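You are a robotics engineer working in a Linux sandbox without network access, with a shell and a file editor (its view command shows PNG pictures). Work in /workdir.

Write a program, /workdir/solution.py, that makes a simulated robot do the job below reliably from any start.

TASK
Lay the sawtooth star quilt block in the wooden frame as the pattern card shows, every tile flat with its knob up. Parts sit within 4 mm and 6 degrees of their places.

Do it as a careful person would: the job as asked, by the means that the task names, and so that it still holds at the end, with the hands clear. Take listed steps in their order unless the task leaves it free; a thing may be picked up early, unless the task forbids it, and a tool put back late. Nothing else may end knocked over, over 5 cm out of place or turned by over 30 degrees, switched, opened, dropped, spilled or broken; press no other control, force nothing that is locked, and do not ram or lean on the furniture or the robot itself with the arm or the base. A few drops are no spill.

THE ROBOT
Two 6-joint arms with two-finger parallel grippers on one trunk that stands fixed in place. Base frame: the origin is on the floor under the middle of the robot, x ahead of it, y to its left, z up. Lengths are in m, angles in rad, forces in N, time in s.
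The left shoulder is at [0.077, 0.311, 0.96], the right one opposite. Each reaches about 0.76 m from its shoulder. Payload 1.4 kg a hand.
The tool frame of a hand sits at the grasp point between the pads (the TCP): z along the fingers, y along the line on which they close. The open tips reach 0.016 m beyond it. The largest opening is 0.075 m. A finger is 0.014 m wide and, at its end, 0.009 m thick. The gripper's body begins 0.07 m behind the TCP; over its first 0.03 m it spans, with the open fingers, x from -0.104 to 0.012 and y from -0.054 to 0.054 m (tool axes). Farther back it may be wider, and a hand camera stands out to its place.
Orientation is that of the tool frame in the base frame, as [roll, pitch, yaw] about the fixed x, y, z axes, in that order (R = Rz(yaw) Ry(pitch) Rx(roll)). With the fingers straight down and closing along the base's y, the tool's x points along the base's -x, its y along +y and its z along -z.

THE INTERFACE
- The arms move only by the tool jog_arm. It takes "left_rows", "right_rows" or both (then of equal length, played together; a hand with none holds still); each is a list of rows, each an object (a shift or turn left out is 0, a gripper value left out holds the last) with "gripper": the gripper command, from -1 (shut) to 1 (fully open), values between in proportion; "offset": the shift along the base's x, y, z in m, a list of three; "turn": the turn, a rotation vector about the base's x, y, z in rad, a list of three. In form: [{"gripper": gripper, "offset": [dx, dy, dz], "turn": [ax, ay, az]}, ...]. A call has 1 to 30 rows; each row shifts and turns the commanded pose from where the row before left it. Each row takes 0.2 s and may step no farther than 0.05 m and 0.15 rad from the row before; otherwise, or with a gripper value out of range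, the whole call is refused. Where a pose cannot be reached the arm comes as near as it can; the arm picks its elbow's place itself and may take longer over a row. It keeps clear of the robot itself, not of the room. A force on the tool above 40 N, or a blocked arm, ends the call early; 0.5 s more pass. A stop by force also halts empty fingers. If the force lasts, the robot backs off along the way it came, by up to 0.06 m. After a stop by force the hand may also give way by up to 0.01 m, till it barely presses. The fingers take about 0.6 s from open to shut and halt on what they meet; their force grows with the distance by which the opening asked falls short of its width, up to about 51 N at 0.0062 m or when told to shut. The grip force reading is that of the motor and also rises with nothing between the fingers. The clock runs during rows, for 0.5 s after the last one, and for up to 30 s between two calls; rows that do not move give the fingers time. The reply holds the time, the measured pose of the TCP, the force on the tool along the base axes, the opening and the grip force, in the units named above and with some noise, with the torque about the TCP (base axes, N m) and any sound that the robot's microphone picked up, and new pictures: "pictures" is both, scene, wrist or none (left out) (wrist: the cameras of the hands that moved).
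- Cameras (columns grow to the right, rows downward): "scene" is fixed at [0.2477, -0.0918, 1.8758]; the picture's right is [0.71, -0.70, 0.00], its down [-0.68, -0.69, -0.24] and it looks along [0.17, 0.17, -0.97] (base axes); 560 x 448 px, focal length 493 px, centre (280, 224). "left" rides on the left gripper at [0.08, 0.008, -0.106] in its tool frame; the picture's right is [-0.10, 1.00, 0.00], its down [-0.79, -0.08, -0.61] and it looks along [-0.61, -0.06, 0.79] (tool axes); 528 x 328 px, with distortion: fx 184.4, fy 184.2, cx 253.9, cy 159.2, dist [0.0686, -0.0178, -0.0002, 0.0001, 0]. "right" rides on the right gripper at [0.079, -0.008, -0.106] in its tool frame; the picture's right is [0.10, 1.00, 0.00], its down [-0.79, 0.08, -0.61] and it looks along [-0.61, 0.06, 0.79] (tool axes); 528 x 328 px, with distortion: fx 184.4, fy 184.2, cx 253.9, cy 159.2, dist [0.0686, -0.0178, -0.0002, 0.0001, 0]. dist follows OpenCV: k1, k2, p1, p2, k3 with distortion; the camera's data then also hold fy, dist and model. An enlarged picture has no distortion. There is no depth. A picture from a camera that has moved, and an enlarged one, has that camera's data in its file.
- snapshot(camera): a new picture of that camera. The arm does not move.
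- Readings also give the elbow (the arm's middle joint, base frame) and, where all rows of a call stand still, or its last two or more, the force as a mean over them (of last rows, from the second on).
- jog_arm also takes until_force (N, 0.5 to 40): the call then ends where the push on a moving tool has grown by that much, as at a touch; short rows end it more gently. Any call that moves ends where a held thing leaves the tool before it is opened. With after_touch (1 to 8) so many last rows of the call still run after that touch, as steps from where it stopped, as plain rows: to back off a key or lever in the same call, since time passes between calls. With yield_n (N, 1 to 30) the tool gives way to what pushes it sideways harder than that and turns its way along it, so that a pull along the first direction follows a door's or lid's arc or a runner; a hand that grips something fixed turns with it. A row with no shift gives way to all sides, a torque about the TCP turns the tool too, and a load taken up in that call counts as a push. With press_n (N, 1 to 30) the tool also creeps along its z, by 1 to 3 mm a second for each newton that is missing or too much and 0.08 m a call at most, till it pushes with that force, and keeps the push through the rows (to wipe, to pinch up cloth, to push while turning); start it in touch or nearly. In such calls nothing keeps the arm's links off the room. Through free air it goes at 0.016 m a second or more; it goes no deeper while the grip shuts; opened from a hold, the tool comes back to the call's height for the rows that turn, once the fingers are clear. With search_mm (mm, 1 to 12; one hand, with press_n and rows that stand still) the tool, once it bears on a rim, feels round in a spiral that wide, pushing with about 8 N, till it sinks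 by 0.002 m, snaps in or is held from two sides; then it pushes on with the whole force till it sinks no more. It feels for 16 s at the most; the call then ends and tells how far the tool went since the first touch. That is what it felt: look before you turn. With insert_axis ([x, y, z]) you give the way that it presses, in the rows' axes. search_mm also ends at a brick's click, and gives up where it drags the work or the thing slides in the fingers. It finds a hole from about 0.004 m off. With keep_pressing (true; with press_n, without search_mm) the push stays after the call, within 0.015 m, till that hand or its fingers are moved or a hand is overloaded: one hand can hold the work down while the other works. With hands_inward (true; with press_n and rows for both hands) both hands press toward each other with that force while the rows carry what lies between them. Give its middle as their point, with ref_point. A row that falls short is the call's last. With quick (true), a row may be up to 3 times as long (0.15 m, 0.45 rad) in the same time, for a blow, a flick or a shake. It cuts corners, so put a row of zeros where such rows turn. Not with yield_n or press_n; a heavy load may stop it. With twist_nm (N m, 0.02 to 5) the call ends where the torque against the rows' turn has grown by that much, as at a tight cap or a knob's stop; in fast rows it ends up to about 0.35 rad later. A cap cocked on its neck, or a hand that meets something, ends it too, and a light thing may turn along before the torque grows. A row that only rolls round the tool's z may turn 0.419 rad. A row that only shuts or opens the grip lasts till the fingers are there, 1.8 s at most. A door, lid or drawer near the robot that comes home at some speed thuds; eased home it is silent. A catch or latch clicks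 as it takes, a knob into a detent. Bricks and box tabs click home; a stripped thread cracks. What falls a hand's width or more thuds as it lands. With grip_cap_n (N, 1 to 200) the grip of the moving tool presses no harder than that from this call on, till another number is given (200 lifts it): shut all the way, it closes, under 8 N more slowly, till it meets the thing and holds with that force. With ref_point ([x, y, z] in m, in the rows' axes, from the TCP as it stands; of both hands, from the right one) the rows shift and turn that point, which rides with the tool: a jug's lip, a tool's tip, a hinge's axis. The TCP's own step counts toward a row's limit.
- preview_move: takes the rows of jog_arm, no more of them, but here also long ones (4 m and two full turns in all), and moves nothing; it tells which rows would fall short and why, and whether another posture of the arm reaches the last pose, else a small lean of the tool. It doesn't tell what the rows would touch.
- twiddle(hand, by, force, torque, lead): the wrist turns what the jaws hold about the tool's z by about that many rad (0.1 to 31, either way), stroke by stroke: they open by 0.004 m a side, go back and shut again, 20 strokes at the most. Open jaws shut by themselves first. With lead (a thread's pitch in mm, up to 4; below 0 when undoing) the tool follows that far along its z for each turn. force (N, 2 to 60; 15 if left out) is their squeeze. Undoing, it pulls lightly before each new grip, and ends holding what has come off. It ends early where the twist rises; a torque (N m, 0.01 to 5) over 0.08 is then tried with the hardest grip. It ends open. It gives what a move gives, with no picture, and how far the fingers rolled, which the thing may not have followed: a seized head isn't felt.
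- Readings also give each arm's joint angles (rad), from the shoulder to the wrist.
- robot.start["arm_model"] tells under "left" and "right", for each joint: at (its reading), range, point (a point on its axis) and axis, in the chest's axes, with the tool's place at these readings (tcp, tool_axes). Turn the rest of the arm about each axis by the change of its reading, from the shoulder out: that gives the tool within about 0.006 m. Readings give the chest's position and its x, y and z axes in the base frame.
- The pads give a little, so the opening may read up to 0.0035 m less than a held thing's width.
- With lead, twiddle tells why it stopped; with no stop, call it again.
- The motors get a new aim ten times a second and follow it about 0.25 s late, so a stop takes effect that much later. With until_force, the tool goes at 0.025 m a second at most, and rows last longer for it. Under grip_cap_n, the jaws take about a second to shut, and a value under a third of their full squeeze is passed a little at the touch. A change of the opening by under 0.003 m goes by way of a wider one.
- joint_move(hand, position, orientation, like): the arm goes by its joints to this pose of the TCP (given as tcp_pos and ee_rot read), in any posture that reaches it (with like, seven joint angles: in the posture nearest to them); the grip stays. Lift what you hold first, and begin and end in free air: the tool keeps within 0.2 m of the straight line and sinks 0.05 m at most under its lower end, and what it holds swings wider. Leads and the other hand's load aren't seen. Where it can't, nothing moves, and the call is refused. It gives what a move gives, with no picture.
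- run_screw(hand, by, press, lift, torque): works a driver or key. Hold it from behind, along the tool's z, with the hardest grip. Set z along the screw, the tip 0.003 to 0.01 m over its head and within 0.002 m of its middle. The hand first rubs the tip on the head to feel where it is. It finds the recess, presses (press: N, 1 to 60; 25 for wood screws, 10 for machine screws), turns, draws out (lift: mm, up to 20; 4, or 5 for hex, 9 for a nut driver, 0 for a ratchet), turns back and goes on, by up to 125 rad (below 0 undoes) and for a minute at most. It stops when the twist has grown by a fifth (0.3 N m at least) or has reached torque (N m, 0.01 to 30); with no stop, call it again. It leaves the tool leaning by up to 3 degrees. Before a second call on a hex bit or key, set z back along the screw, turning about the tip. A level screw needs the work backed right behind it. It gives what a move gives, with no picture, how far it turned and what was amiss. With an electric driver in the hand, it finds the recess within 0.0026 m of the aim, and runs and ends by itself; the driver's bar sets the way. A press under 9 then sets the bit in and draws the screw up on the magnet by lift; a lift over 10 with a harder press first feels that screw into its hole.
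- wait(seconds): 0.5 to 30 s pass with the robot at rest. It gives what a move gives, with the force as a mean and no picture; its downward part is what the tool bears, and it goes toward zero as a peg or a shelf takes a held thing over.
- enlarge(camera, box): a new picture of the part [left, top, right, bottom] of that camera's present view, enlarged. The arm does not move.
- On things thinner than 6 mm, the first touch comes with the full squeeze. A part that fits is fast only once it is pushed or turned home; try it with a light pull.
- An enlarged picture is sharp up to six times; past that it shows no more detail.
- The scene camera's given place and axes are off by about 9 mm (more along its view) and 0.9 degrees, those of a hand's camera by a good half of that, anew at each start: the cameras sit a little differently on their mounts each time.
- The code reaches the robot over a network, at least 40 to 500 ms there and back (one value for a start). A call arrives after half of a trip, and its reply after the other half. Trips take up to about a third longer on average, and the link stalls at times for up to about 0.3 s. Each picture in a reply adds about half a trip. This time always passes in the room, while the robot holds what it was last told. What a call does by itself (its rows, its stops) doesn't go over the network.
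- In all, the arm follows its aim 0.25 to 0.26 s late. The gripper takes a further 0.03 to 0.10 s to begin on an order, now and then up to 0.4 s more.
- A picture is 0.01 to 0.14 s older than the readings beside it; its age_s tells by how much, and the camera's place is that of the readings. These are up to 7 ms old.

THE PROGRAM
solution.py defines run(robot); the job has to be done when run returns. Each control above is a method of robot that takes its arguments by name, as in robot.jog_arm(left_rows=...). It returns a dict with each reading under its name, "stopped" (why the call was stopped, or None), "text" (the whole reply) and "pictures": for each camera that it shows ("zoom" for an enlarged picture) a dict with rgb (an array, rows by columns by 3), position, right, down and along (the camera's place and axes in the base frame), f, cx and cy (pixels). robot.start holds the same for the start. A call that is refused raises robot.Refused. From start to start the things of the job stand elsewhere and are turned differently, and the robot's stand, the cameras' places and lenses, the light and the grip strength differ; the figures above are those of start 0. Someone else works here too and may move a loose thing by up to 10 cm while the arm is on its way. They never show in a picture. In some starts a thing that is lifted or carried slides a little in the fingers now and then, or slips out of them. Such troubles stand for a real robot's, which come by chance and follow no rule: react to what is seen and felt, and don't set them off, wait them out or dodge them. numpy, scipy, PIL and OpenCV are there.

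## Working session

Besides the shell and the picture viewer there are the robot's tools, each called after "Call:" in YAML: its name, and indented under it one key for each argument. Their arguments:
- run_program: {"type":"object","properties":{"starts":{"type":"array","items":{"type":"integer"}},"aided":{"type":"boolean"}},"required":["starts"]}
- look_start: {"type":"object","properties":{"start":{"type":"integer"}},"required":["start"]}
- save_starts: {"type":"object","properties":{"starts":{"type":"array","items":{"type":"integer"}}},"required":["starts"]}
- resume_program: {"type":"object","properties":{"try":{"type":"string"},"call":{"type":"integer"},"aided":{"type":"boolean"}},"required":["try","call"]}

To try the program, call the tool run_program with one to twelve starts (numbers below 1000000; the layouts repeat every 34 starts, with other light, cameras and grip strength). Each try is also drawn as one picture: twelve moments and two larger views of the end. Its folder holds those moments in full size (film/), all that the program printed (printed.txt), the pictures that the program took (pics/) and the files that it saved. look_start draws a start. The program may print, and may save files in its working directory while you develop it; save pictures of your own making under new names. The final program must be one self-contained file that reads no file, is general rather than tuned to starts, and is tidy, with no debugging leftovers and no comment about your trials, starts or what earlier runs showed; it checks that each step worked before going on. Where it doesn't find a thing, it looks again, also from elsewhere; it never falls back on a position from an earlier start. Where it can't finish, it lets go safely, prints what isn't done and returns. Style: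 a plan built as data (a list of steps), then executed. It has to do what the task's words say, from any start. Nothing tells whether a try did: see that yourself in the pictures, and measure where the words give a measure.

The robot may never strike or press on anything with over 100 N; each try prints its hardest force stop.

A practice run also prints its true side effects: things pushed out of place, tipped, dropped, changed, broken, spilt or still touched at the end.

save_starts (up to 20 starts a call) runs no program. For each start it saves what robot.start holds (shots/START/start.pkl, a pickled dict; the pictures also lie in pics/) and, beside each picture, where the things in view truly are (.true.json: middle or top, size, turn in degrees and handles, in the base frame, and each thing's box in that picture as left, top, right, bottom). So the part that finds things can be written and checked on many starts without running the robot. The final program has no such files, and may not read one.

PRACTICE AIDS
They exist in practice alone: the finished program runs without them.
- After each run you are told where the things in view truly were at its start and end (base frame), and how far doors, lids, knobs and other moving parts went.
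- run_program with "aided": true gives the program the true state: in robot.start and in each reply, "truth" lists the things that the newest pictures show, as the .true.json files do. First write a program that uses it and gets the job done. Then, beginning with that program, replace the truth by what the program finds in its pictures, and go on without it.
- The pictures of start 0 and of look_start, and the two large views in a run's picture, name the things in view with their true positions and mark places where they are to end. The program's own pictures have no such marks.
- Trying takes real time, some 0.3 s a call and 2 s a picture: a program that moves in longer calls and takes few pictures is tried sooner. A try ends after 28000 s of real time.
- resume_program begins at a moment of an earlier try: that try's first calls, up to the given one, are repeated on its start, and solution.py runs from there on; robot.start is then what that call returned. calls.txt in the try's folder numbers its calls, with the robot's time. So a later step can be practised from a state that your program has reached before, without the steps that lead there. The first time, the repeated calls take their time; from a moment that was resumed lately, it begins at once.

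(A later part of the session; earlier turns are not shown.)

```bash
cd /workdir && ls && wc -l src/*.py && cat build.py && cat src/a_geometry.py src/b_things.py
```

```text
L.py
R.py
__pycache__
ana1.py
ana2.py
ana3.py
bodymap.npz
build.py
chk.py
debug.py
dev.py
ff_009_start0.pkl
ff_009_start3.pkl
ff_009_start5.pkl
ff_009_start7.pkl
ff_009_start9.pkl
ffits.pkl
geo1.py
geo2.py
ins.py
kin.npy
kin0.py
mont.py
o1.txt
o2.txt
pics
quilt.py
rim.npy
runs
seg.py
shots
solution.py
src
src_ctx3
src_ctx4
src_ctx5
start0
t1.py
t10.py
t11.py
t12.py
t13.py
t14.py
t15.py
t16.py
t17.py
t18.py
t2.py
t20.py
t21.py
t22.py
t23.py
t24.py
t25.py
t26.py
t27.py
t28.py
t29.py
t3.py
t30.py
t31.py
t32.py
t33.py
t34.py
t35.py
t36.py
t37.py
t38.py
t39.py
t3b.py
t4.py
t40.py
t41.py
t42.py
t43.py
t44.py
t45.py
t5.py
t6.py
t7.py
t8.py
t9.py
tfits.pkl
tips.pkl
truth.py
v
   81 src/a_geometry.py
  188 src/b_things.py
  300 src/c_vision.py
  390 src/d_arm.py
  138 src/e_routes.py
  601 src/f_job.py
    2 src/g_dev.py
 1700 total
import glob
open('/workdir/quilt.py','w').write(''.join(open(f).read() for f in sorted(glob.glob('/workdir/src/[a-z]_*.py'))).rstrip('\n')+'\n')
"""Lay the sawtooth star quilt block in its frame, as the pattern card shows.

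The hand cameras do all the measuring: edge models of the frame and the tiles are fitted
to their pictures, so that hand, tile and frame are known relative to one another.
Poses are 4 x 4 matrices in the base frame; lengths are in m and angles in rad.
"""
from contextlib import suppress
from dataclasses import dataclass
from itertools import count, product

import cv2
import numpy as np
from scipy.linalg import block_diag
from scipy.optimize import minimize
from scipy.spatial.transform import Rotation

inv, norm = np.linalg.inv, np.linalg.norm
UP = np.array([0.0, 0.0, 1.0])


import sys; sys.path.insert(0, "/workdir"); from debug import dbg, record, save  #D


class Trouble(Exception):
    """A step did not work."""


# ---------------------------------------------------------------- poses

def make_pose(turn=(0, 0, 0), shift=(0, 0, 0)):
    """The pose with this rotation vector and this position."""
    pose = np.eye(4)
    pose[:3, :3] = cv2.Rodrigues(np.array(turn, float))[0]
    pose[:3, 3] = shift
    return pose


def flat_pose(place, yaw=0.0):
    return make_pose((0, 0, yaw), place)


def apply(pose, points):
    return np.asarray(points) @ pose[:3, :3].T + pose[:3, 3]


def nudged(pose, step):
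    """The pose turned about its own origin by step[:3] and shifted by step[3:]."""
    moved = make_pose(step[:3]) @ pose
    moved[:3, 3] = pose[:3, 3] + step[3:]
    return moved


def raised(pose, height):
    return make_pose(shift=(0, 0, height)) @ pose


def difference(pose, origin):
    """The step that nudges origin into pose."""
    turn = Rotation.from_matrix(pose[:3, :3] @ origin[:3, :3].T).as_rotvec()
    return np.r_[turn, pose[:3, 3] - origin[:3, 3]]


def yaw_of(pose):
    return np.arctan2(pose[1, 0] - pose[0, 1], pose[0, 0] + pose[1, 1])


def tilt_of(pose):
    return np.arccos(np.clip(pose[2, 2], -1, 1))


def apart(pose, other):
    """The level distance between two poses."""
    return norm(pose[:2, 3] - other[:2, 3])


def ring(number):
    """Level unit vectors all round."""
    angles = np.arange(number) * 2 * np.pi / number
    return np.c_[np.cos(angles), np.sin(angles), np.zeros(number)]


# ---------------------------------------------------------------- the things

# The frame's origin is the middle of its underside; a tile's is under its knob.
FRAME_OUTER, FRAME_INNER, PLATE_HALF = 0.108, 0.091, 0.0445
FLOOR_TOP, FRAME_TOP = 0.006, 0.015
PETAL_TIP, PETAL_WAIST, PETAL_HALF, DISC_RADIUS = 0.04115, 0.0265, 0.005, 0.0169
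TILE_THICK, KNOB_TOP, KNOB_RADIUS = 0.009, 0.024, 0.00595
ROUNDING, KNOB_ROUNDING = 0.0008, 0.0016
OUTLINES = {
    "square": np.array([[-1, -1], [1, -1], [1, 1], [-1, 1]]) * 0.02213,
    "small": (np.array([[0, 0], [1, 0], [0, 1]]) - (1 - 0.5 ** 0.5)) * 0.0435,
    "large": (np.array([[-1, 0], [1, 0], [0, 1]]) - [0, 2 ** 0.5 - 1]) * 0.0441,
}
KIND_OF = {"green": "square", "red": "small", "yellow": "small", "blue": "large"}
CARD_BLOCK = 0.208      # the width of the block's picture on the card
CHANNEL = (PLATE_HALF + FRAME_INNER) / 2


@dataclass(eq=False)
class Tile:
    """A loose tile."""
    colour: str
    pose: np.ndarray

    @property
    def kind(self):
        return KIND_OF[self.colour]


@dataclass(eq=False)
class Slot:
    """A place in the block. All poses are in the frame's axes."""
    kind: str
    pose: np.ndarray
    snug: np.ndarray = None     # the push from there that leaves the next tiles most room
    colour: str = None
    laid: np.ndarray = None     # the pose of the tile that lies there
    moves: int = 0              # how many have been spent on filling it

    def turns(self):
        """The poses in which a tile fits."""
        number = 4 if self.kind == "square" else 1
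        return [self.pose @ flat_pose((0, 0, 0), quarter * np.pi / 2) for quarter in range(number)]

    def error(self, pose):
        return min((difference(pose, right) for right in self.turns()), key=norm)


def block_slots():
    """The sixteen slots, in the order of laying: corners, star points, large triangles."""
    inset = -OUTLINES["small"][0, 0] + 0.0011
    point = np.array([PLATE_HALF + inset, CHANNEL - OUTLINES["square"][2, 0] - inset + 0.0004])
    large = FRAME_INNER + OUTLINES["large"][0, 1] - 0.0013
    far_side = [("square", (CHANNEL, CHANNEL), 0, (0.0017, 0.0017)),
                ("small", point, -90, (-0.0012, 0.0026)),
                ("small", point * [1, -1], 0, (-0.0012, -0.0026)),
                ("large", (large, 0), 90, (0, 0))]
    sides = [flat_pose((0, 0, 0), quarter * np.pi / 2) for quarter in range(4)]
    return [Slot(kind, side @ flat_pose((*place, FLOOR_TOP), np.radians(yaw)), apply(side, (*snug, 0)))
            for kind, place, yaw, snug in far_side for side in sides]


def square_outline(half, middle=(0, 0, 0)):
    return np.sign(OUTLINES["square"]) * half + np.asarray(middle)[:2]


def underside(kind, pose):
    """The lower corners of a tile at this pose."""
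    return apply(pose, tile_body(kind)[:len(OUTLINES[kind])])


def gap(outline, other):
    """How far two convex outlines are apart; below zero, how far they overlap."""
    widest = -np.inf
    for first, second in ((outline, other), (other, outline)):
        sides = np.roll(first, -1, 0) - first
        outs = sides[:, ::-1] * [1, -1] / norm(sides, axis=1)[:, None]
        widest = max(widest, ((second[None] - first[:, None]) * outs[:, None]).sum(2).min(1).max())
    return widest


def prism(outline, bottom, top):
    return np.vstack([np.c_[outline, np.full(len(outline), z)] for z in (bottom, top)])


def tile_body(kind):
    return prism(OUTLINES[kind], 0, TILE_THICK)


def knob_body():
    return prism(ring(16)[:, :2] * KNOB_RADIUS, TILE_THICK, KNOB_TOP)


# What a picture shows across an edge, going outward: any step, the first step after a plain face,
# a darkening, the end of a colour, or the same but good for a rough fit only.
STEP, FACE_ENDS, DARKER, COLOUR_ENDS, ROUGH = range(5)


def edge(start, end, outward, number, mark):
    """Samples of a straight edge, one a row: point, tangent, outward direction and mark."""
    start, end = np.asarray(start, float), np.asarray(end, float)
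    points = start + (end - start) * ((np.arange(number) + 1) / (number + 1))[:, None]
    return np.c_[points, np.tile(np.r_[end - start, outward, mark], (number, 1))]


def rounded(rows, first, second, eye, radius=ROUNDING):
    """Move the samples of an edge between two faces to where eye sees it, since it is rounded."""
    axis = rows[:, :3] - radius * (first + second) / (1 + first @ second)
    rays = eye - axis
    outline = (rays @ first > 0) != (rays @ second > 0)
    normals = np.where(outline[:, None], np.cross(rows[:, 3:6], rays), first + second)
    normals *= (np.sign(normals @ (first + second)) / norm(normals, axis=1))[:, None]
    return np.c_[axis + radius * normals, rows[:, 3:]]


def circle(radius, height, number, mark):
    """Samples of a level circle, seen from outside: its middle is outward."""
    outs = ring(number)
    return np.c_[outs * radius + UP * height, np.cross(UP, outs), -outs, np.full(number, mark)]


def frame_edges(eye):
    """The frame's edges that can be seen from eye; its colour is "pale"."""
    rows = [circle(DISC_RADIUS, FRAME_TOP, 24, STEP)]
    for out in ring(4):
        def side(half, z, outward, number, mark):
            middle, along = out * half + UP * z, np.cross(UP, out) * half
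            return edge(middle - along, middle + along, outward, number, mark)

        rows.append(side(PLATE_HALF, FRAME_TOP, out, 24, COLOUR_ENDS))
        for half, wall in ((FRAME_INNER, -out), (FRAME_OUTER, out)):
            wall_seen = (eye - half * out) @ wall > 0
            rows += [rounded(side(half, FRAME_TOP, wall, 36, FACE_ENDS), wall, UP, eye),
                     side(half, FLOOR_TOP if wall_seen else FRAME_TOP, -wall, 36, ROUGH)]
    return np.vstack([*rows, PETALS])


PETALS = np.vstack([edge(out * PETAL_WAIST + across * PETAL_HALF + UP * FRAME_TOP,
                         out * PETAL_TIP + UP * FRAME_TOP, -across, 3, COLOUR_ENDS)
                    for out in ring(16) for across in (np.cross(UP, out), np.cross(out, UP))])


def tile_edges(kind, eye, sunk=False):
    """A tile's edges that can be seen from eye.

    Of a tile that is sunk in the frame only the top and the knob count; its sides are in shadow."""
    corners = np.c_[OUTLINES[kind], np.zeros(len(OUTLINES[kind]))]
    sides = np.roll(corners, -1, 0) - corners
    outs = np.cross(sides, UP) / norm(sides, axis=1)[:, None]
    facing = ((eye - corners) * outs).sum(1) / norm(eye)
    top, rows = UP * TILE_THICK, []
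    for i, (corner, side, out) in enumerate(zip(corners, sides, outs)):
        number, seen = round(norm(side) / 0.0022), facing[i] > 0
        if sunk or not 0 < facing[i] < 0.12:
            mark = (DARKER if sunk else STEP) if seen else COLOUR_ENDS
            rows.append(rounded(edge(corner + top, corner + side + top, out, number, mark), out, UP, eye))
        if seen and not sunk:
            rows.append(rounded(edge(corner, corner + side, -UP, number, COLOUR_ENDS), out, -UP, eye))
        if seen != (facing[i - 1] > 0) and not sunk:
            upright = edge(corner, corner + top, -side if seen else sides[i - 1], 3, COLOUR_ENDS)
            rows.append(rounded(upright, out, outs[i - 1], eye))
    rows = np.vstack(rows)
    knob = knob_edges(eye)
    behind = knob[:, :3] + (knob[:, :3] - eye) * ((knob[:, 2:3] - TILE_THICK) / (eye[2] - knob[:, 2:3]))
    knob[(((behind[:, None] - corners) * outs).sum(2) < -0.001).all(1), 9] = COLOUR_ENDS
    return np.vstack([rows[~behind_knob(rows[:, :3], eye)], knob])


def knob_edges(eye):
    """The outline of a tile's knob as seen from eye."""
    toward = np.r_[eye[:2], 0] / norm(eye[:2])
    foot, head = circle(KNOB_RADIUS, TILE_THICK, 20, STEP), circle(KNOB_RADIUS, KNOB_TOP, 20, STEP)
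    rows = [foot[foot[:, :3] @ toward > 0]]
    rows += [rounded(row[None], -row[6:9], UP, eye, KNOB_ROUNDING) for row in head[head[:, :3] @ toward < 0]]
    for across in (np.cross(UP, toward), np.cross(toward, UP)):
        line = across * KNOB_RADIUS + UP * [[TILE_THICK], [KNOB_TOP - KNOB_ROUNDING]]
        rows.append(edge(*line, -across, 7, STEP))
    return np.vstack(rows)


def behind_knob(points, eye):
    """Which points of a tile its own knob hides from eye."""
    rays = eye - points
    nearest = -(points[:, :2] * rays[:, :2]).sum(1) / (rays[:, :2] ** 2).sum(1)
    spots = points + rays * np.clip(nearest, 0, (KNOB_TOP - points[:, 2]) / rays[:, 2])[:, None]
    return norm(spots[:, :2], axis=1) < KNOB_RADIUS + 0.001
```

```bash
cd /workdir && cat src/c_vision.py
```

```text
# ---------------------------------------------------------------- pictures

def colour_measure(rgb, name):
    """How much each pixel is of a tile colour (0 to 1), or how white, or pale: white and not brown."""
    if name == "white":
        return rgb.min(-1) / 100
    if name == "pale":
        return rgb.min(-1) / 100 - np.clip(rgb @ [16, -32, 16] / (rgb.sum(-1) + 30), 0, 0.7)
    r, g, b = np.moveaxis(rgb / (rgb.max(-1, keepdims=True) + 12), -1, 0)
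    if name == "blue":
        excess = (np.minimum(b - r, 2 * (b - g)) - 0.22) / 0.24
    elif name == "green":
        excess = (np.minimum(g - r, g - b) - 0.14) / 0.16
    elif name == "red":
        excess = (r - g - abs(g - b) - 0.35) / 0.24
    else:
        excess = (g - b - np.maximum(r - g, 2 * (g - r)) - 0.29) / 0.24
    return np.clip(excess + 0.5, 0, 1)


class View:
    """An undistorted picture, its camera's pose and the parts of it that are hidden."""

    def __init__(self, picture, camera, hand=None):
        self.rgb = cv2.GaussianBlur(picture["rgb"].astype(np.float32), (0, 0), 0.7)
        self.f = picture["f"]
        self.centre = np.array([picture["cx"], picture["cy"]]) - 0.5
        self.camera, self.hand = camera, hand
        self.hidden = np.zeros(self.rgb.shape[:2], np.uint8)
        self.measures = {}

    def measure(self, name):
        if name not in self.measures:
            self.measures[name] = colour_measure(self.rgb, name).astype(np.float32)
        return self.measures[name]

    def local(self, points):
        return (np.asarray(points) - self.camera[:3, 3]) @ self.camera[:3, :3]

    def project(self, points):
        local = self.local(points)
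        return local[..., :2] / np.maximum(local[..., 2:], 0.01) * self.f + self.centre

    def on_level(self, pixel, height):
        """Where a pixel's ray meets the level plane at this height."""
        ray = self.camera[:3, :3] @ np.r_[(pixel - self.centre) / self.f, 1]
        return self.camera[:3, 3] + ray * (height - self.camera[2, 3]) / min(ray[2], -1e-3)

    def sample(self, image, pixels, outside=0):
        return cv2.remap(image, pixels.astype(np.float32), None, cv2.INTER_LINEAR,
                         borderValue=[outside] * 3)

    def sees(self, pixels):
        """Which pixels of a two-dimensional array are in the picture and not hidden."""
        return self.sample(self.hidden, pixels, 255) == 0

    def covering(self, bodies):
        """The hidden parts together with these convex bodies."""
        hidden = self.hidden.copy()
        for body in bodies:
            fill(hidden, self.project(body), 255, 2)
        return hidden


def fill(image, pixels, value, margin=0):
    """Paint the convex hull of the pixels."""
    hull = cv2.convexHull(np.round(np.clip(pixels, -9000, 9000) * 16).astype(np.int32))
    cv2.fillConvexPoly(image, hull, value, shift=4)
    if margin:
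        cv2.polylines(image, [hull], True, value, 2 * margin, shift=4)


def across_edges(view, pose, edges):
    """The pixels of an edge model's samples and their outward normals in the picture."""
    pixels = view.project(apply(pose, edges[:, :3]))
    tangents = view.project(apply(pose, edges[:, :3] + 1e-3 * edges[:, 3:6])) - pixels
    outward = view.project(apply(pose, edges[:, :3] + 1e-3 * edges[:, 6:9])) - pixels
    normals = tangents[:, ::-1] * [1, -1] / (norm(tangents, axis=1)[:, None] + 1e-12)
    return pixels, normals * np.where((normals * outward).sum(1) < 0, -1, 1)[:, None]


def find_edges(view, pose, edges, reach, colour, hidden, fine):
    """Search across each sample of an edge model for the kind of edge that its mark names.

    A fine search ends on the steepest step of the picture itself, which no threshold shifts.
    Gives the visible samples, their normals, the pixels found and which were found."""
    pixels, normals = across_edges(view, pose, edges)
    offsets = np.arange(-reach - 1.5, reach + 1.6, 0.5)
    lines = pixels[:, None] + normals[:, None] * offsets[:, None]
    clear = view.sample(hidden, lines, 255) == 0
    visible = clear[:, len(offsets) // 2]
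    rgb, measure = view.sample(view.rgb, lines), view.sample(view.measure(colour), lines)
    steps = norm(rgb[:, :-4] - rgb[:, 4:], axis=2) / 60
    darker, fall = (rgb[:, :-4].max(2) - rgb[:, 4:].max(2)) / 60, measure[:, :-4] - measure[:, 4:]
    rows, marks = np.arange(len(edges)), edges[:, 9].astype(int)
    signs = np.stack([steps, steps, darker, fall, fall])[marks, rows] * (clear[:, :-4] & clear[:, 4:])
    sharp = steps if fine else signs
    before, peak, after = sharp[:, :-2], sharp[:, 1:-1], sharp[:, 2:]
    offsets, signs = offsets[3:-3], signs[:, 1:-1]
    peaks = (peak >= before) & (peak > after) & (signs > np.maximum(0.3 * signs.max(1, keepdims=True), 0.12))
    scores = peaks * np.where(marks[:, None] == FACE_ENDS, reach + 1 - offsets, signs * (1 - 0.4 * (offsets / reach) ** 2))
    best = scores.argmax(1)
    shifts = 0.25 * (before - after) / np.minimum(before - 2 * peak + after, -1e-6)
    found = scores[rows, best] > 0
    targets = pixels + normals * (found * (offsets[best] + shifts[rows, best]))[:, None]
    return edges[visible, :3], normals[visible], targets[visible], found[visible]


@dataclass
class Fit:
    pose: np.ndarray
    support: float          # the share of the visible edge samples that the picture bears out
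    samples: int
    information: np.ndarray


def fit_model(view, pose, edges_from, colour, reach, slack, hidden=None):
    """Fit an edge model's pose, coarse to fine. slack: how far it may be off, by axis."""
    hidden = view.hidden if hidden is None else hidden
    guess, stiffness = pose, np.diag(1 / np.square(slack))
    stages = [(reach * share, False) for share in (1, 0.7, 0.5, 0.3, 0.15) if reach * share > 3.5]
    for reach, fine in stages + [(3.5, False), (3.5, True), (2.5, True), (1.5, True), (1.5, True)]:
        reach = round(reach * 2) / 2
        edges = edges_from(apply(inv(pose), view.camera[:3, 3]))
        edges = edges[edges[:, 9] <= COLOUR_ENDS if fine else edges[:, 9] >= COLOUR_ENDS]
        points, normals, targets, found = find_edges(view, pose, edges, reach, colour, hidden, fine)
        if found.sum() < 12:
            return Fit(pose, 0.0, 0, stiffness)
        scale = reach / 4
        for _ in range(4):
            world = apply(pose, points)
            local = view.local(world)
            errors = ((view.project(world) - targets) * normals).sum(1)
            slopes = np.c_[normals, -(normals * local[:, :2]).sum(1) / local[:, 2]]
            slopes = slopes * view.f / local[:, 2:] @ view.camera[:3, :3].T
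            jacobian = np.c_[np.cross(world - pose[:3, 3], slopes), slopes]
            weights = found / (scale ** 2 + errors ** 2) / 4
            information = jacobian.T * weights @ jacobian
            pull = jacobian.T @ (weights * errors) + stiffness @ difference(pose, guess)
            pose = nudged(pose, -np.linalg.solve(information + stiffness, pull))
    return Fit(pose, float(np.mean(found & (abs(errors) < 0.8))), len(points), information)


def slack_of(tilt, yaw, level, height):
    return np.array([tilt, tilt, yaw, level, level, height])


def fit_from_afar(view, guess, edges_from, colour, error, slack, hidden):
    """Fit a model from a guess that is off by about error, trying several starts."""
    reach = error * view.f / norm(view.local(guess[:3, 3]))
    edges = edges_from(apply(inv(guess), view.camera[:3, 3]))
    edges = edges[edges[:, 9] >= COLOUR_ENDS]
    pixels, outward = across_edges(view, guess, edges)
    spread = np.linspace(-reach, reach, 25)
    shifts = np.stack(np.meshgrid(spread, spread), -1).reshape(-1, 1, 2)
    soft = cv2.GaussianBlur(view.measure(colour), (0, 0), max(reach / 14, 1))
    falls = view.sample(soft, pixels + shifts - 3 * outward) - view.sample(soft, pixels + shifts + 3 * outward)
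    scores = (falls * (view.sample(hidden, pixels + shifts, 255) == 0)).sum(1)
    shift = view.camera[:3, :2] @ shifts[scores.argmax(), 0] * view.local(guess[:3, 3])[2] / view.f
    shifted = nudged(guess, np.r_[0, 0, 0, shift])
    fits = [fit_model(view, start, edges_from, colour, max(reach * share, 4), slack, hidden)
            for start, share in ((shifted, 0.2), (shifted, 0.5), (guess, 0.3))]
    return max(fits, key=lambda fit: fit.support * fit.samples)


def fit_frame(view, guess, error, bodies=()):
    """The frame's pose; the bodies hide parts of it."""
    slack = slack_of(3 * error, 0.1, 2 * error, 2 * error)
    return fit_from_afar(view, guess, frame_edges, "pale", error, slack, view.covering(bodies))


def spot_frame(view, height):
    """A rough pose of the frame, by the best match of its sunflower plate seen from above."""
    cell = 0.002
    template = np.zeros((240, 240), np.float32)
    fill(template, ring(4)[:, :2] @ [[1, 1], [-1, 1]] * PLATE_HALF / cell * 4 + 119.5, 1.0)
    cv2.circle(template, (120, 120), int(0.033 / cell * 4), 0.0, -1)
    xs, ys = np.arange(0.1, 0.9, cell), np.arange(-0.6, 0.6, cell)
    grid = np.stack([*np.meshgrid(xs, ys), np.full((len(ys), len(xs)), height + FRAME_TOP)], -1)
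    pixels = view.project(grid)
    above = np.where(view.sees(pixels), view.sample(view.measure("white"), pixels), 0.9)
    best = (-np.inf, None)
    for yaw in np.arange(-45, 45, 7.5):
        turned = cv2.warpAffine(template, cv2.getRotationMatrix2D((119.5, 119.5), -yaw, 1), (240, 240))
        turned = cv2.resize(turned, (60, 60), interpolation=cv2.INTER_AREA)
        scores = cv2.matchTemplate(above.astype(np.float32), turned, cv2.TM_CCOEFF_NORMED)
        _, score, _, (i, j) = cv2.minMaxLoc(scores)
        if score > best[0]:
            best = (score, flat_pose((xs[i] + 29.5 * cell, ys[j] + 29.5 * cell, height), np.radians(yaw)))
    return best[1]


def tile_mask(view, body, pose, shape, origin=0, zoom=1):
    """A tile's picture: 1 on its body, -1 on its knob, 0 elsewhere."""
    mask = np.zeros(shape, np.float32)
    for part, value in ((body, 1), (knob_body(), -1)):
        fill(mask, (view.project(apply(pose, part)) - origin) * zoom, value)
    return mask


def fit_tile(view, colour, guess, error, slack, hidden=None, sunk=False):
    """A tile's pose. Its support also counts the colour on its top and the lack of it on its knob."""
    kind = KIND_OF[colour]
    reach = error * view.f / norm(view.local(guess[:3, 3]))
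    fit = fit_model(view, guess, lambda eye: tile_edges(kind, eye, sunk), colour, reach, slack, hidden)
    if fit.samples:
        mask = tile_mask(view, tile_body(kind)[-len(OUTLINES[kind]):], fit.pose, view.hidden.shape)
        mask[(view.hidden if hidden is None else hidden) > 0] = 0
        coloured = view.measure(colour) > 0.5
        fit.support *= coloured[mask > 0].sum() / max((mask > 0).sum(), 1)
        fit.support *= 1 - coloured[mask < 0].sum() / max((mask < 0).sum(), 1)
    return fit


def fit_flat(view, colour, guess, error, hidden=None, sunk=False):
    """The pose of a tile that lies in the same plane as the guess.

    A tile's own size tells its distance poorly, so the fit is slid along the line of sight into that plane."""
    fit = fit_tile(view, colour, guess, error, slack_of(1e-4, 0.1, 0.005, 0.005), hidden, sunk)
    top = apply(inv(guess) @ fit.pose, UP * TILE_THICK)
    sight = top - apply(inv(guess), view.camera[:3, 3])
    fit.pose[:3, 3] += guess[:3, :3] @ sight * (TILE_THICK - top[2]) / sight[2]
    return fit


def spot_tile(view, colour, place, within, sunk):
    """The best fit of a tile of this colour that lies, in any pose, near place."""
    kind = KIND_OF[colour]
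    depth, middle = view.local(place)[2], view.project(place)
    zoom = depth / view.f / 0.0016
    half, extra = 36, int(within / 0.0016)
    size = 2 * (half + extra) + 1
    pixels = (np.stack(np.meshgrid(*[np.arange(size)] * 2), -1) - half - extra) / zoom + middle
    patch = (2 * view.sample(view.measure(colour), pixels) - 1) * view.sees(pixels)
    guesses = []
    for tilt in [np.zeros(3), *(ring(6) * 0.42)]:
        for yaw in np.arange(0, np.pi / 2 if kind == "square" else 2 * np.pi, np.pi / 12):
            pose = nudged(flat_pose(place, yaw), np.r_[tilt, 0, 0, 0])
            if apply(inv(pose), view.camera[:3, 3])[2] < 2 * KNOB_TOP:
                continue
            mask = tile_mask(view, tile_body(kind), pose, (2 * half + 1,) * 2, middle - half / zoom, zoom)
            mask -= 0.5 * (cv2.dilate(abs(mask), np.ones((5, 5))) - abs(mask))
            _, score, _, corner = cv2.minMaxLoc(cv2.matchTemplate(patch, mask, cv2.TM_CCORR))
            shift = view.camera[:3, :2] @ (np.array(corner) - extra) * 0.0016
            guesses.append((score / norm(mask) * (0.95 if tilt.any() else 1),
                            nudged(pose, np.r_[0, 0, 0, shift])))
    guesses.sort(key=lambda guess: -guess[0])
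    fits = [fit_tile(view, colour, pose, 0.006, slack_of(0.4, 0.5, 0.03, 0.025), sunk=sunk)
            for _, pose in guesses[:10]]
    return max(fits, key=lambda fit: fit.support, default=Fit(flat_pose(place), 0.0, 0, None))


def colour_patches(view, colour, height, hidden):
    """Where patches of a colour and of about a tile's size lie, taken to be at this height."""
    mask = ((view.measure(colour) > 0.5) & (hidden == 0)).astype(np.uint8)
    mask = cv2.morphologyEx(mask, cv2.MORPH_OPEN, np.ones((2, 2), np.uint8))
    _, _, stats, middles = cv2.connectedComponentsWithStats(mask)
    places = []
    for pixels, middle in zip(stats[1:, cv2.CC_STAT_AREA], middles[1:]):
        place = view.on_level(middle, height)
        if 0.00016 < pixels * (view.local(place)[2] / view.f) ** 2 < 0.008:
            places.append(place)
    return places


def many_coloured(view):
    """The outlines of the patches in which at least three of the tiles' colours meet."""
    masks = np.array([view.measure(colour) > 0.5 for colour in KIND_OF])
    joined = cv2.morphologyEx(masks.any(0).astype(np.uint8), cv2.MORPH_CLOSE, np.ones((5, 5), np.uint8))
    outlines = []
    for contour in cv2.findContours(joined, cv2.RETR_EXTERNAL, cv2.CHAIN_APPROX_NONE)[0]:
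        inside = cv2.drawContours(np.zeros_like(joined), [contour], 0, 1, -1) > 0
        if inside.sum() > 250 and (masks[:, inside].mean(1) > 0.05).sum() >= 3:
            outlines.append(cv2.convexHull(contour)[:, 0].astype(np.float32))
    return sorted(outlines, key=cv2.contourArea, reverse=True)


def read_block(view, outline, slots):
    """The card's pose (x up, z out of its face) and the colour it shows in each slot, or None."""
    corners = cv2.approxPolyDP(outline, 0.03 * cv2.arcLength(outline, True), True)[:, 0]
    if len(corners) != 4:
        return None
    corners = corners[::-1] if cv2.contourArea(corners, True) > 0 else corners
    block = np.c_[square_outline(CARD_BLOCK / 2), np.zeros(4)]
    lens = np.array([[view.f, 0, view.centre[0]], [0, view.f, view.centre[1]], [0, 0, 1]])
    _, turn, shift = cv2.solvePnP(block, corners.astype(float), lens, None, flags=cv2.SOLVEPNP_SQPNP)
    card = view.camera @ make_pose(turn, shift[:, 0])
    card = max((card @ flat_pose((0, 0, 0), quarter * np.pi / 2) for quarter in range(4)), key=lambda pose: pose[2, 0])
    colours = []
    for slot in slots:
        spots = (slot.pose[:3, 3] + ring(12) * 0.0095) * [1, 1, 0] * CARD_BLOCK / (2 * FRAME_INNER)
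        pixels = view.project(apply(card, spots))[None]
        shares = {colour: view.sample(view.measure(colour), pixels).mean()
                  for colour in KIND_OF if KIND_OF[colour] == slot.kind}
        colours.append(max(shares, key=shares.get))
        if shares[colours[-1]] < 0.5:
            return None
    return (card, colours) if all(colours.count(colour) == 4 for colour in KIND_OF) else None
```

```bash
cd /workdir && cat src/d_arm.py
```

```text
# ---------------------------------------------------------------- the arms

# Joints, from the trunk out: swing, shoulder, elbow, wrist pitch, wrist yaw, wrist roll.
ROOTS = {"left": np.array([0.06, 0.3, 0.96]), "right": np.array([0.06, -0.3, 0.96])}
OUTWARD = {"left": 1, "right": -1}
SHOULDER_OUT, UPPER_ARM, FOREARM, WRIST, STRAIGHT = 0.02, 0.264, 0.2522, 0.074, 0.2402
WRIST_TO_TCP = np.array([0.044, 0.0, 0.1663])
LOWER = np.array([-2.3, -1.3, STRAIGHT + 0.1, -1.46, -1.4, -1.96])
UPPER = np.array([2.3, 1.98, 2.85, 1.46, 1.4, 1.96])
SWING, SHOULDER, ELBOW, PITCH = range(4)

# A joint at rest sticks until its aim is farther off than its friction band. A brief pulse
# of the aim past a threshold moves it by a share of the excess; the first two need two rows.
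BAND = np.array([0.007, 0.029, 0.017, 0.021, 0.017, 0.016])
BAND_MIDDLE = np.array([0, -0.003, -0.004, 0, 0, 0])
PULSE_THRESHOLD = np.array([0.009, 0.038, 0.028, 0.029, 0.026, 0.024])
PULSE_SHARE = np.array([0.8, 1.1, 0.5, 0.4, 0.35, 0.5])
PULSE_SCATTER = np.array([0.0015, 0.0025, 0.003, 0.0012, 0.0015, 0.0015])
PULSE_LONG = np.array([1, 1, 0, 0, 0, 0])
PULSE_LIMIT = 0.026
PLAY = np.array([0.003, 0, 0, 0, 0, 0])     # how far each link lags behind its motor, either way

# The hand, in the tool frame. A finger: (z, x of its far edge, thickness), from the tip back.
FINGER = [(0.016, -0.0061, 0.0027), (-0.01, -0.0254, 0.0074), (-0.07, -0.07, 0.031)]
FINGER_NEAR = 0.0061
PALM = prism(np.array([[-0.104, -0.054], [0.012, -0.054], [0.012, 0.054], [-0.104, 0.054]]), -0.1, -0.07)
CAMERA = np.array([[x, y, z] for x, z in ((0.095, -0.094), (0.108, -0.111)) for y in (-0.03, 0, 0.03)])
WIDEST = 0.075


def hand_pose(place, heading, lean):
    """The fingers point down and, by lean, toward heading; the camera is behind them."""
    return flat_pose(place, heading) @ make_pose((0, np.pi - lean, 0))


def forward(side, joints):
    swing, upper, elbow, pitch, yaw, roll = joints
    angles = np.array([upper, upper + elbow - STRAIGHT, upper + elbow + pitch])
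    links = np.array([UPPER_ARM, FOREARM, WRIST])
    wrist = (SHOULDER_OUT + links @ np.sin(angles), 0, links @ np.cos(angles))
    return (flat_pose(ROOTS[side], swing) @ make_pose((0, angles[2], 0), wrist) @ make_pose((-yaw, 0, 0))
            @ make_pose((0, 0, roll)) @ make_pose(shift=WRIST_TO_TCP))


def inverse(side, hands):
    """The joints for one or many poses; out of reach, the elbow is bent the wrong way."""
    axes = hands[..., :3, :3]
    x, y, z = np.moveaxis(hands[..., :3, 3] - axes @ WRIST_TO_TCP - ROOTS[side], -1, 0)
    swing = np.arctan2(y, x)
    cos, sin = np.cos(swing)[..., None], np.sin(swing)[..., None]
    ahead, left = cos * axes[..., 0, :] + sin * axes[..., 1, :], cos * axes[..., 1, :] - sin * axes[..., 0, :]
    down = np.arctan2(ahead[..., 2], axes[..., 2, 2]) % (2 * np.pi)
    out, z = np.hypot(x, y) - SHOULDER_OUT - WRIST * np.sin(down), z - WRIST * np.cos(down)
    stretch = (out ** 2 + z ** 2 - UPPER_ARM ** 2 - FOREARM ** 2) / (2 * UPPER_ARM * FOREARM)
    bend = np.arccos(np.clip(stretch, -1, 1)) - np.maximum(stretch - 1, 0)
    upper = np.arctan2(out, z) - np.arctan2(FOREARM * np.sin(bend), UPPER_ARM + FOREARM * np.cos(bend))
    return np.stack([swing, upper, bend + STRAIGHT, down - upper - bend - STRAIGHT,
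                     np.arcsin(np.clip(left[..., 2], -1, 1)), np.arctan2(left[..., 0], left[..., 1])], -1)


def within_limits(joints, leeway):
    return np.clip(joints, LOWER - leeway, UPPER + leeway)


def gravity_levers(joints):
    """Roughly how the arm's weight bears on each joint."""
    upper, elbow, pitch = np.moveaxis(joints[..., 1:4], -1, 0)
    hand = 0.15 * np.sin(upper + elbow + pitch)
    fore = hand + 0.38 * np.sin(upper + elbow - STRAIGHT)
    return np.stack([0 * hand, fore + 0.53 * np.sin(upper), fore, hand, 0 * hand, 0 * hand], -1)


def finger_bodies(width):
    """Convex pieces of both fingers, in the tool frame."""
    slices = [[(x, width / 2 + y, z) for x in (far, FINGER_NEAR) for y in (0, thick)] for z, far, thick in FINGER]
    return [np.array(slices[i] + slices[i + 1]) * [1, sign, 1] for i in (0, 1) for sign in (1, -1)]


def off_stand(hands):
    """How far hands stay out of the space that the robot's own stand takes."""
    axes, places = np.swapaxes(hands[..., :3, :3], -1, -2), hands[..., None, :3, 3]
    camera, palm = CAMERA @ axes + places, PALM @ axes + places
    return np.minimum(np.maximum(camera[..., 0] - 0.162, camera[..., 2] - 0.862).min(-1),
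                      palm[..., 0].min(-1) - 0.175)


def finger_edges(width):
    """The outline of the open fingers as their own camera sees it."""
    (tip, far, thick), (back, back_far, back_thick) = FINGER[:2]
    corners = np.array([(back_far, 0, back), (far, 0, tip), (FINGER_NEAR, 0, tip), (FINGER_NEAR, thick, tip),
                        (FINGER_NEAR, back_thick, back)]) + [0, width / 2, 0]
    inward = np.array([(0, 1, 0), (0, 1, 0), (0, 0, -1), (0, -1, 0)])
    return np.vstack([edge(corners[i] * mirror, corners[i + 1] * mirror, inward[i] * mirror, number, COLOUR_ENDS)
                      for mirror in ([1, 1, 1], [1, -1, 1]) for i, number in enumerate((20, 10, 4, 20))])


class Calibration:
    """A Kalman filter over the small errors of both arms and over the frame's pose."""

    ARM_SPREAD = np.repeat([0.035, 0.025, 0.007, 0.0015, 0.015, 0.006], [6, 6, 3, 3, 3, 3])
    PARTS = {"left": slice(0, 24), "right": slice(24, 48)}
    NOISE = np.repeat([0.006, 0.0012], 3)

    def __init__(self):
        self.state = np.r_[np.zeros(48), 0.45, 0.0, 0.75, 0.0]
        self.covariance = np.diag(np.r_[self.ARM_SPREAD, self.ARM_SPREAD, 0.3, 0.3, 0.02, 1.0] ** 2)

    def errors(self, side, state=None):
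        """An arm's joint offsets, its sag, and the misplacement of its tool and of its root."""
        own = (self.state if state is None else state)[self.PARTS[side]]
        root = make_pose(own[18:21], own[21:] + ROOTS[side]) @ make_pose(shift=-ROOTS[side])
        return own[:6], own[6:12], make_pose(own[12:15], own[15:18]), root

    def hand(self, side, joints, state=None):
        """Where the hand truly is when the joints read so."""
        offsets, sag, tool, root = self.errors(side, state)
        return root @ forward(side, joints + offsets + sag * gravity_levers(joints)) @ tool

    def joints(self, side, hands):
        offsets, sag, tool, root = self.errors(side)
        joints = inverse(side, inv(root) @ hands @ inv(tool)) - offsets
        return joints - sag * gravity_levers(joints)

    def frame(self, state=None):
        *place, yaw = (self.state if state is None else state)[48:]
        return flat_pose(place, yaw)

    def learn(self, side, joints, view, fit):
        """Take in one sight of the frame."""
        seen = inv(view.hand) @ fit.pose

        def miss(state):
            return difference(self.hand(side, joints, state) @ seen, self.frame(state))

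        error = miss(self.state)
        slopes = np.array([miss(self.state + step) - error for step in np.eye(52) * 1e-6]).T / 1e-6
        noise = np.diag(self.NOISE ** 2) + 4 * inv(fit.information)
        wander = [0.001, 0.001, 0, 0.006]
        spread = slopes @ self.covariance @ slopes.T + noise
        if error @ np.linalg.solve(spread, error) > 30:
            wander = [0.1, 0.1, 0, 0.5]
        self.covariance[48:, 48:] += np.diag(np.square(wander))
        gain = self.covariance @ slopes.T @ inv(slopes @ self.covariance @ slopes.T + noise)
        self.state = self.state - gain @ error
        self.covariance = self.covariance - gain @ slopes @ self.covariance


class Link:
    """The robot, with its newest readings."""

    def __init__(self, robot):
        self.robot, self.readings = robot, robot.start

    def call(self, control, **arguments):
        try:
            reply = getattr(self.robot, control)(**arguments)
        except self.robot.Refused as refusal:
            raise Trouble(f"{control} was refused: {refusal}") from None
        if "left_tcp_pos" in reply:
            self.readings = reply
        return reply


def camera_pose(picture):
    axes = np.array([picture["right"], picture["down"], picture["along"]]).T
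    return make_pose(Rotation.from_matrix(axes).as_rotvec(), picture["position"])


class Arm:
    """One arm: moves that allow for its joints' friction, its gripper and its camera."""

    def __init__(self, link, side, calibration):
        self.link, self.side, self.calibration = link, side, calibration
        picture = link.readings["pictures"][side]
        self.mount = inv(self.read_pose()) @ camera_pose(picture)
        self.lens, self.picture_size = picture, picture["rgb"].shape[1::-1]
        self.motors = self.joints = inverse(side, self.read_pose())
        self.aim, self.aim_sure = self.motors, False        # the commanded joints
        self.thresholds = np.array([PULSE_THRESHOLD] * 2)
        self.tile = self.grip = None    # the held tile and its pose in the tool frame

    def read_pose(self):
        turn = Rotation.from_euler("xyz", self.link.readings[f"{self.side}_ee_rot"])
        return make_pose(turn.as_rotvec(), self.link.readings[f"{self.side}_tcp_pos"])

    def call(self, control, **arguments):
        """Use one of the robot's controls, and note where the motors and the links then stand."""
        reply = self.link.call(control, **arguments)
        self.motors = inverse(self.side, self.read_pose())
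        self.joints = np.clip(self.joints, self.motors - PLAY, self.motors + PLAY)
        return reply

    @property
    def hand(self):
        return self.calibration.hand(self.side, self.joints)

    @property
    def width(self):
        return self.link.readings[f"{self.side}_gripper_width"]

    @property
    def gripping(self):
        """Whether the fingers stand as on a knob."""
        return 0.006 < self.width < 0.016

    def joints_for(self, hand):
        return within_limits(self.calibration.joints(self.side, hand), 0.03)

    def jacobian(self, point):
        """How a pose that rides with the tool moves with each joint."""
        joints, here = self.joints, self.hand @ point
        return np.array([difference(self.calibration.hand(self.side, joints + step) @ point, here)
                         for step in np.eye(6) * 1e-5]).T / 1e-5

    def take_command(self):
        """Give the arm an absolute aim where it stands; rows only count from the last aim."""
        aim = within_limits(self.motors + BAND_MIDDLE, 0.09)
        pose = forward(self.side, aim)
        with suppress(Trouble):
            self.call("joint_move", hand=self.side, position=pose[:3, 3].tolist(),
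                      orientation=Rotation.from_matrix(pose[:3, :3]).as_euler("xyz").tolist(),
                      like=list(self.link.readings[f"{self.side}_joint angles"]))
            self.aim, self.aim_sure = aim, True
        dbg("take command", self.side, self.aim_sure)  #D

    def rows_to(self, aim):
        """The fewest rows that take the commanded joints evenly to aim."""
        for parts in count(1):
            poses = [forward(self.side, joints) for joints in np.linspace(self.aim, aim, parts + 1)]
            steps = list(map(difference, poses[1:], poses))
            if all(norm(step[:3]) < 0.148 and norm(step[3:]) < 0.049 for step in steps):
                self.aim = aim
                return [{"turn": step[:3].tolist(), "offset": step[3:].tolist()} for step in steps]

    def send(self, aims, width=None):
        """Play joint aims, a row each. Tells why the arm stopped or fell short, if it did."""
        if not self.aim_sure:
            self.take_command()
        rows = [row for aim in aims for row in self.rows_to(within_limits(aim, 0.09))]
        if width is not None:
            rows[0]["gripper"] = 2 * width / WIDEST - 1
        for first in range(0, len(rows), 30):
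            reply = self.call("jog_arm", **{f"{self.side}_rows": rows[first:first + 30]})
            mishap = reply["stopped"] or ("out of reach" if "out of reach" in reply["text"] else None)
            if mishap:
                dbg("STOP", self.side, mishap[:200], [l[:250] for l in reply["text"].splitlines() if "out of reach" in l], self.joints)  #D
                self.aim, self.aim_sure = self.motors, False
                return mishap
        return None

    def set_width(self, width):
        self.send([self.motors + BAND_MIDDLE] * 3, width)

    def follow(self, path, width=None, pace=1.0):
        """Move through a finely spaced joint path, each aim led by the joint's friction."""
        poses = [forward(self.side, joints) for joints in path]
        steps = np.array(list(map(difference, poses[1:], poses)))
        lengths = np.maximum(norm(steps[:, :3], axis=1) / 0.11, norm(steps[:, 3:], axis=1) / 0.036) / pace
        lengths = np.r_[0, np.cumsum(lengths + 1e-9)]
        speeds = np.array([0.5] + [1] * int(np.ceil(max(lengths[-1] - 1.35, 0))) + [0.6, 0.25])
        marks = np.cumsum(speeds) / speeds.sum() * lengths[-1]
        rows = np.array([np.interp(marks, lengths, joint) for joint in path.T]).T
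        leads = (BAND + PLAY) * np.clip(np.diff(rows, axis=0, prepend=path[:1]) / 0.0003, -1, 1)
        aims = rows + BAND_MIDDLE + leads
        stopped = self.send([*aims, aims[-1]], width)
        record("moves", side=self.side, start=path[0], goal=path[-1], lead=leads[-1], aim=aims[-1], q=self.joints, stopped=stopped, last=rows[-1] - rows[-2])  #D
        if stopped and norm(difference(self.read_pose(), poses[-1])[3:]) > 0.02:
            raise Trouble(f"the {self.side} arm was stopped: {stopped}")

    def straight(self, start, end):
        """The joint path on which the hand goes straight between two poses."""
        step = difference(end, start)
        return self.joints_for(np.array([nudged(start, step * share) for share in np.linspace(0, 1, 9)]))

    def slide(self, hand, width=None):
        """A short, slow, straight move."""
        path = self.straight(self.hand, hand)
        self.follow(np.vstack([self.joints, path[1:]]), width, 0.5)

    def lowest(self, hand):
        bodies = [*finger_bodies(self.width)[:2], PALM, CAMERA]
        if self.tile:
            bodies.append(apply(self.grip, tile_body(self.tile.kind)))
        return apply(hand, np.vstack(bodies))[:, 2].min()

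    def travel(self, hand, clearance, width=None):
        """Go up to where all of the hand is above clearance, across, and down to a pose."""
        def above(pose):
            return raised(pose, max(clearance - self.lowest(pose), 0))

        up, down = self.straight(self.hand, above(self.hand)), self.straight(above(hand), hand)
        across = np.linspace(up[-1], down[0], 40)
        for joints in across[1:-1]:
            for _ in range(3):
                passing = self.calibration.hand(self.side, joints)
                joints[SHOULDER] -= max(clearance - self.lowest(passing), 0) / 0.45
                joints[[ELBOW, PITCH]] += np.array([-1, 1]) * max(0.008 - off_stand(passing), 0) / 0.2
        self.follow(np.vstack([self.joints, up[1:], across, down]), width)

    def pulse(self, step, free=True):
        """Turn the joints by a few milliradians each; in free air, learn their thresholds from it."""
        step = step / max(1, abs(step).max() / PULSE_LIMIT)
        step = step + (step != 0) * (np.sign(step) * PLAY + self.joints - self.motors)
        start, which = self.motors, ((step > 0).astype(int), np.arange(6))
        swing = np.sign(step) * self.thresholds[which] + step / PULSE_SHARE
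        middle = start + BAND_MIDDLE
        self.send([middle, middle + swing * PULSE_LONG, middle + swing, middle])
        if free:
            short = (step - (self.motors - start)) * np.sign(step) / PULSE_SHARE
            self.thresholds[which] += np.clip(0.5 * short, -0.004, 0.004)
            self.thresholds = np.clip(self.thresholds, 0.4 * PULSE_THRESHOLD, PULSE_THRESHOLD + 0.025)
        record("pulses", side=self.side, start=start, step=step, swing=swing, got=self.motors - start, free=free)  #D

    def heave(self, height):
        """Raise or lower the hand a little by the shoulder alone, whose arc is true whatever the friction."""
        self.pulse(np.eye(6)[SHOULDER] * height / self.jacobian(np.eye(4))[5, SHOULDER], free=False)

    def trim(self, point, goal, weights, pulses=4, free=True):
        """Pulse a pose that rides with the tool toward goal, till its weighted error is under 1.

        Each pulse uses the set of joints that promises the least error, their scatter included."""
        for _ in range(pulses):
            error = weights @ difference(goal, self.hand @ point)
            if norm(error) < 1:
                break
            slopes = weights @ self.jacobian(point)
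            options = []
            for used in np.ndindex(*[2] * 6):
                part = slopes * used
                step = np.linalg.solve(part.T @ part + np.eye(6) / 0.04 ** 2, part.T @ error)
                cost = norm(error - part @ step) ** 2 + norm(part * PULSE_SCATTER) ** 2 + norm(step / 0.04) ** 2
                options.append((cost, step))
            step = min(options, key=lambda option: option[0])[1]
            if not step.any():
                break
            self.pulse(step, free)

    def look(self, toward=None, span=None):
        """A picture: the whole, or a part span pixels wide about a place in the tool frame."""
        size = np.array(self.picture_size)
        box = [0, 0, *size.tolist()]
        if toward is not None:
            local = apply(inv(self.mount), toward)
            middle = local[:2] / max(local[2], 0.01) * self.lens["f"] + [self.lens["cx"], self.lens["cy"]]
            part = size * np.clip(span / size[0], 1 / 6, 1)
            corner = np.clip(middle - part / 2, 0, size - part)
            box = np.r_[corner, corner + part].astype(int).tolist()
        picture = self.call("enlarge", camera=self.side, box=box)["pictures"]["zoom"]
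        hand = self.hand
        view = View(picture, hand @ self.mount, hand)
        view.hidden = view.covering([apply(hand, body) for body in [*finger_bodies(self.width), PALM]])
        record("views", side=self.side, q=self.joints, width=self.width, picture=picture, camera=view.camera, hand=hand, grip=self.grip, frame=self.calibration.frame(), time=self.link.readings["time_s"])  #D
        return view

    def look_at(self, place, size):
        """A picture of about this size around a place."""
        toward = apply(inv(self.hand), place)
        return self.look(toward, size * self.lens["f"] / apply(inv(self.mount), toward)[2])

    def sight_held(self, view):
        """The fit of the held tile in the tool frame, taken to lie in the plane that it had."""
        fit = fit_flat(view, self.tile.colour, view.hand @ self.grip, 0.003)
        fit.pose = inv(view.hand) @ fit.pose
        dbg("held", fit.support, fit.samples, 1000 * difference(fit.pose, self.grip), self.width)  #D
        return fit

    def check_grip(self, view=None):
        """Make sure that the tile is still held and, with a picture, that it has not slid."""
        if not self.gripping:
            raise Trouble(f"the {self.tile.colour} tile has left the fingers")
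        fit = view and self.sight_held(view)
        if fit and fit.support > 0.3:
            slip = difference(fit.pose, self.grip)
            if norm(slip[:3]) > 0.035 or norm(slip[3:]) > 0.001:
                self.grip = fit.pose
                raise Trouble(f"the {self.tile.colour} tile has slid in the fingers")

    def find_fingers(self):
        """Correct the camera's place on the hand by where it sees the open fingers."""
        view = self.look((0, 0, 0.005), 200)
        edges = finger_edges(self.width)
        slack = np.repeat([0.004, 0.02], 3)
        fit = fit_from_afar(view, view.hand, lambda eye: edges, "white", 0.016, slack, 0 * view.hidden)
        dbg("fingers", self.side, fit.support, 1000 * (inv(view.hand) @ fit.pose)[:3, 3])  #D
        if fit.support < 0.8:
            return False
        self.mount[:3, 3] -= (inv(view.hand) @ fit.pose)[:3, 3]
        return True
```

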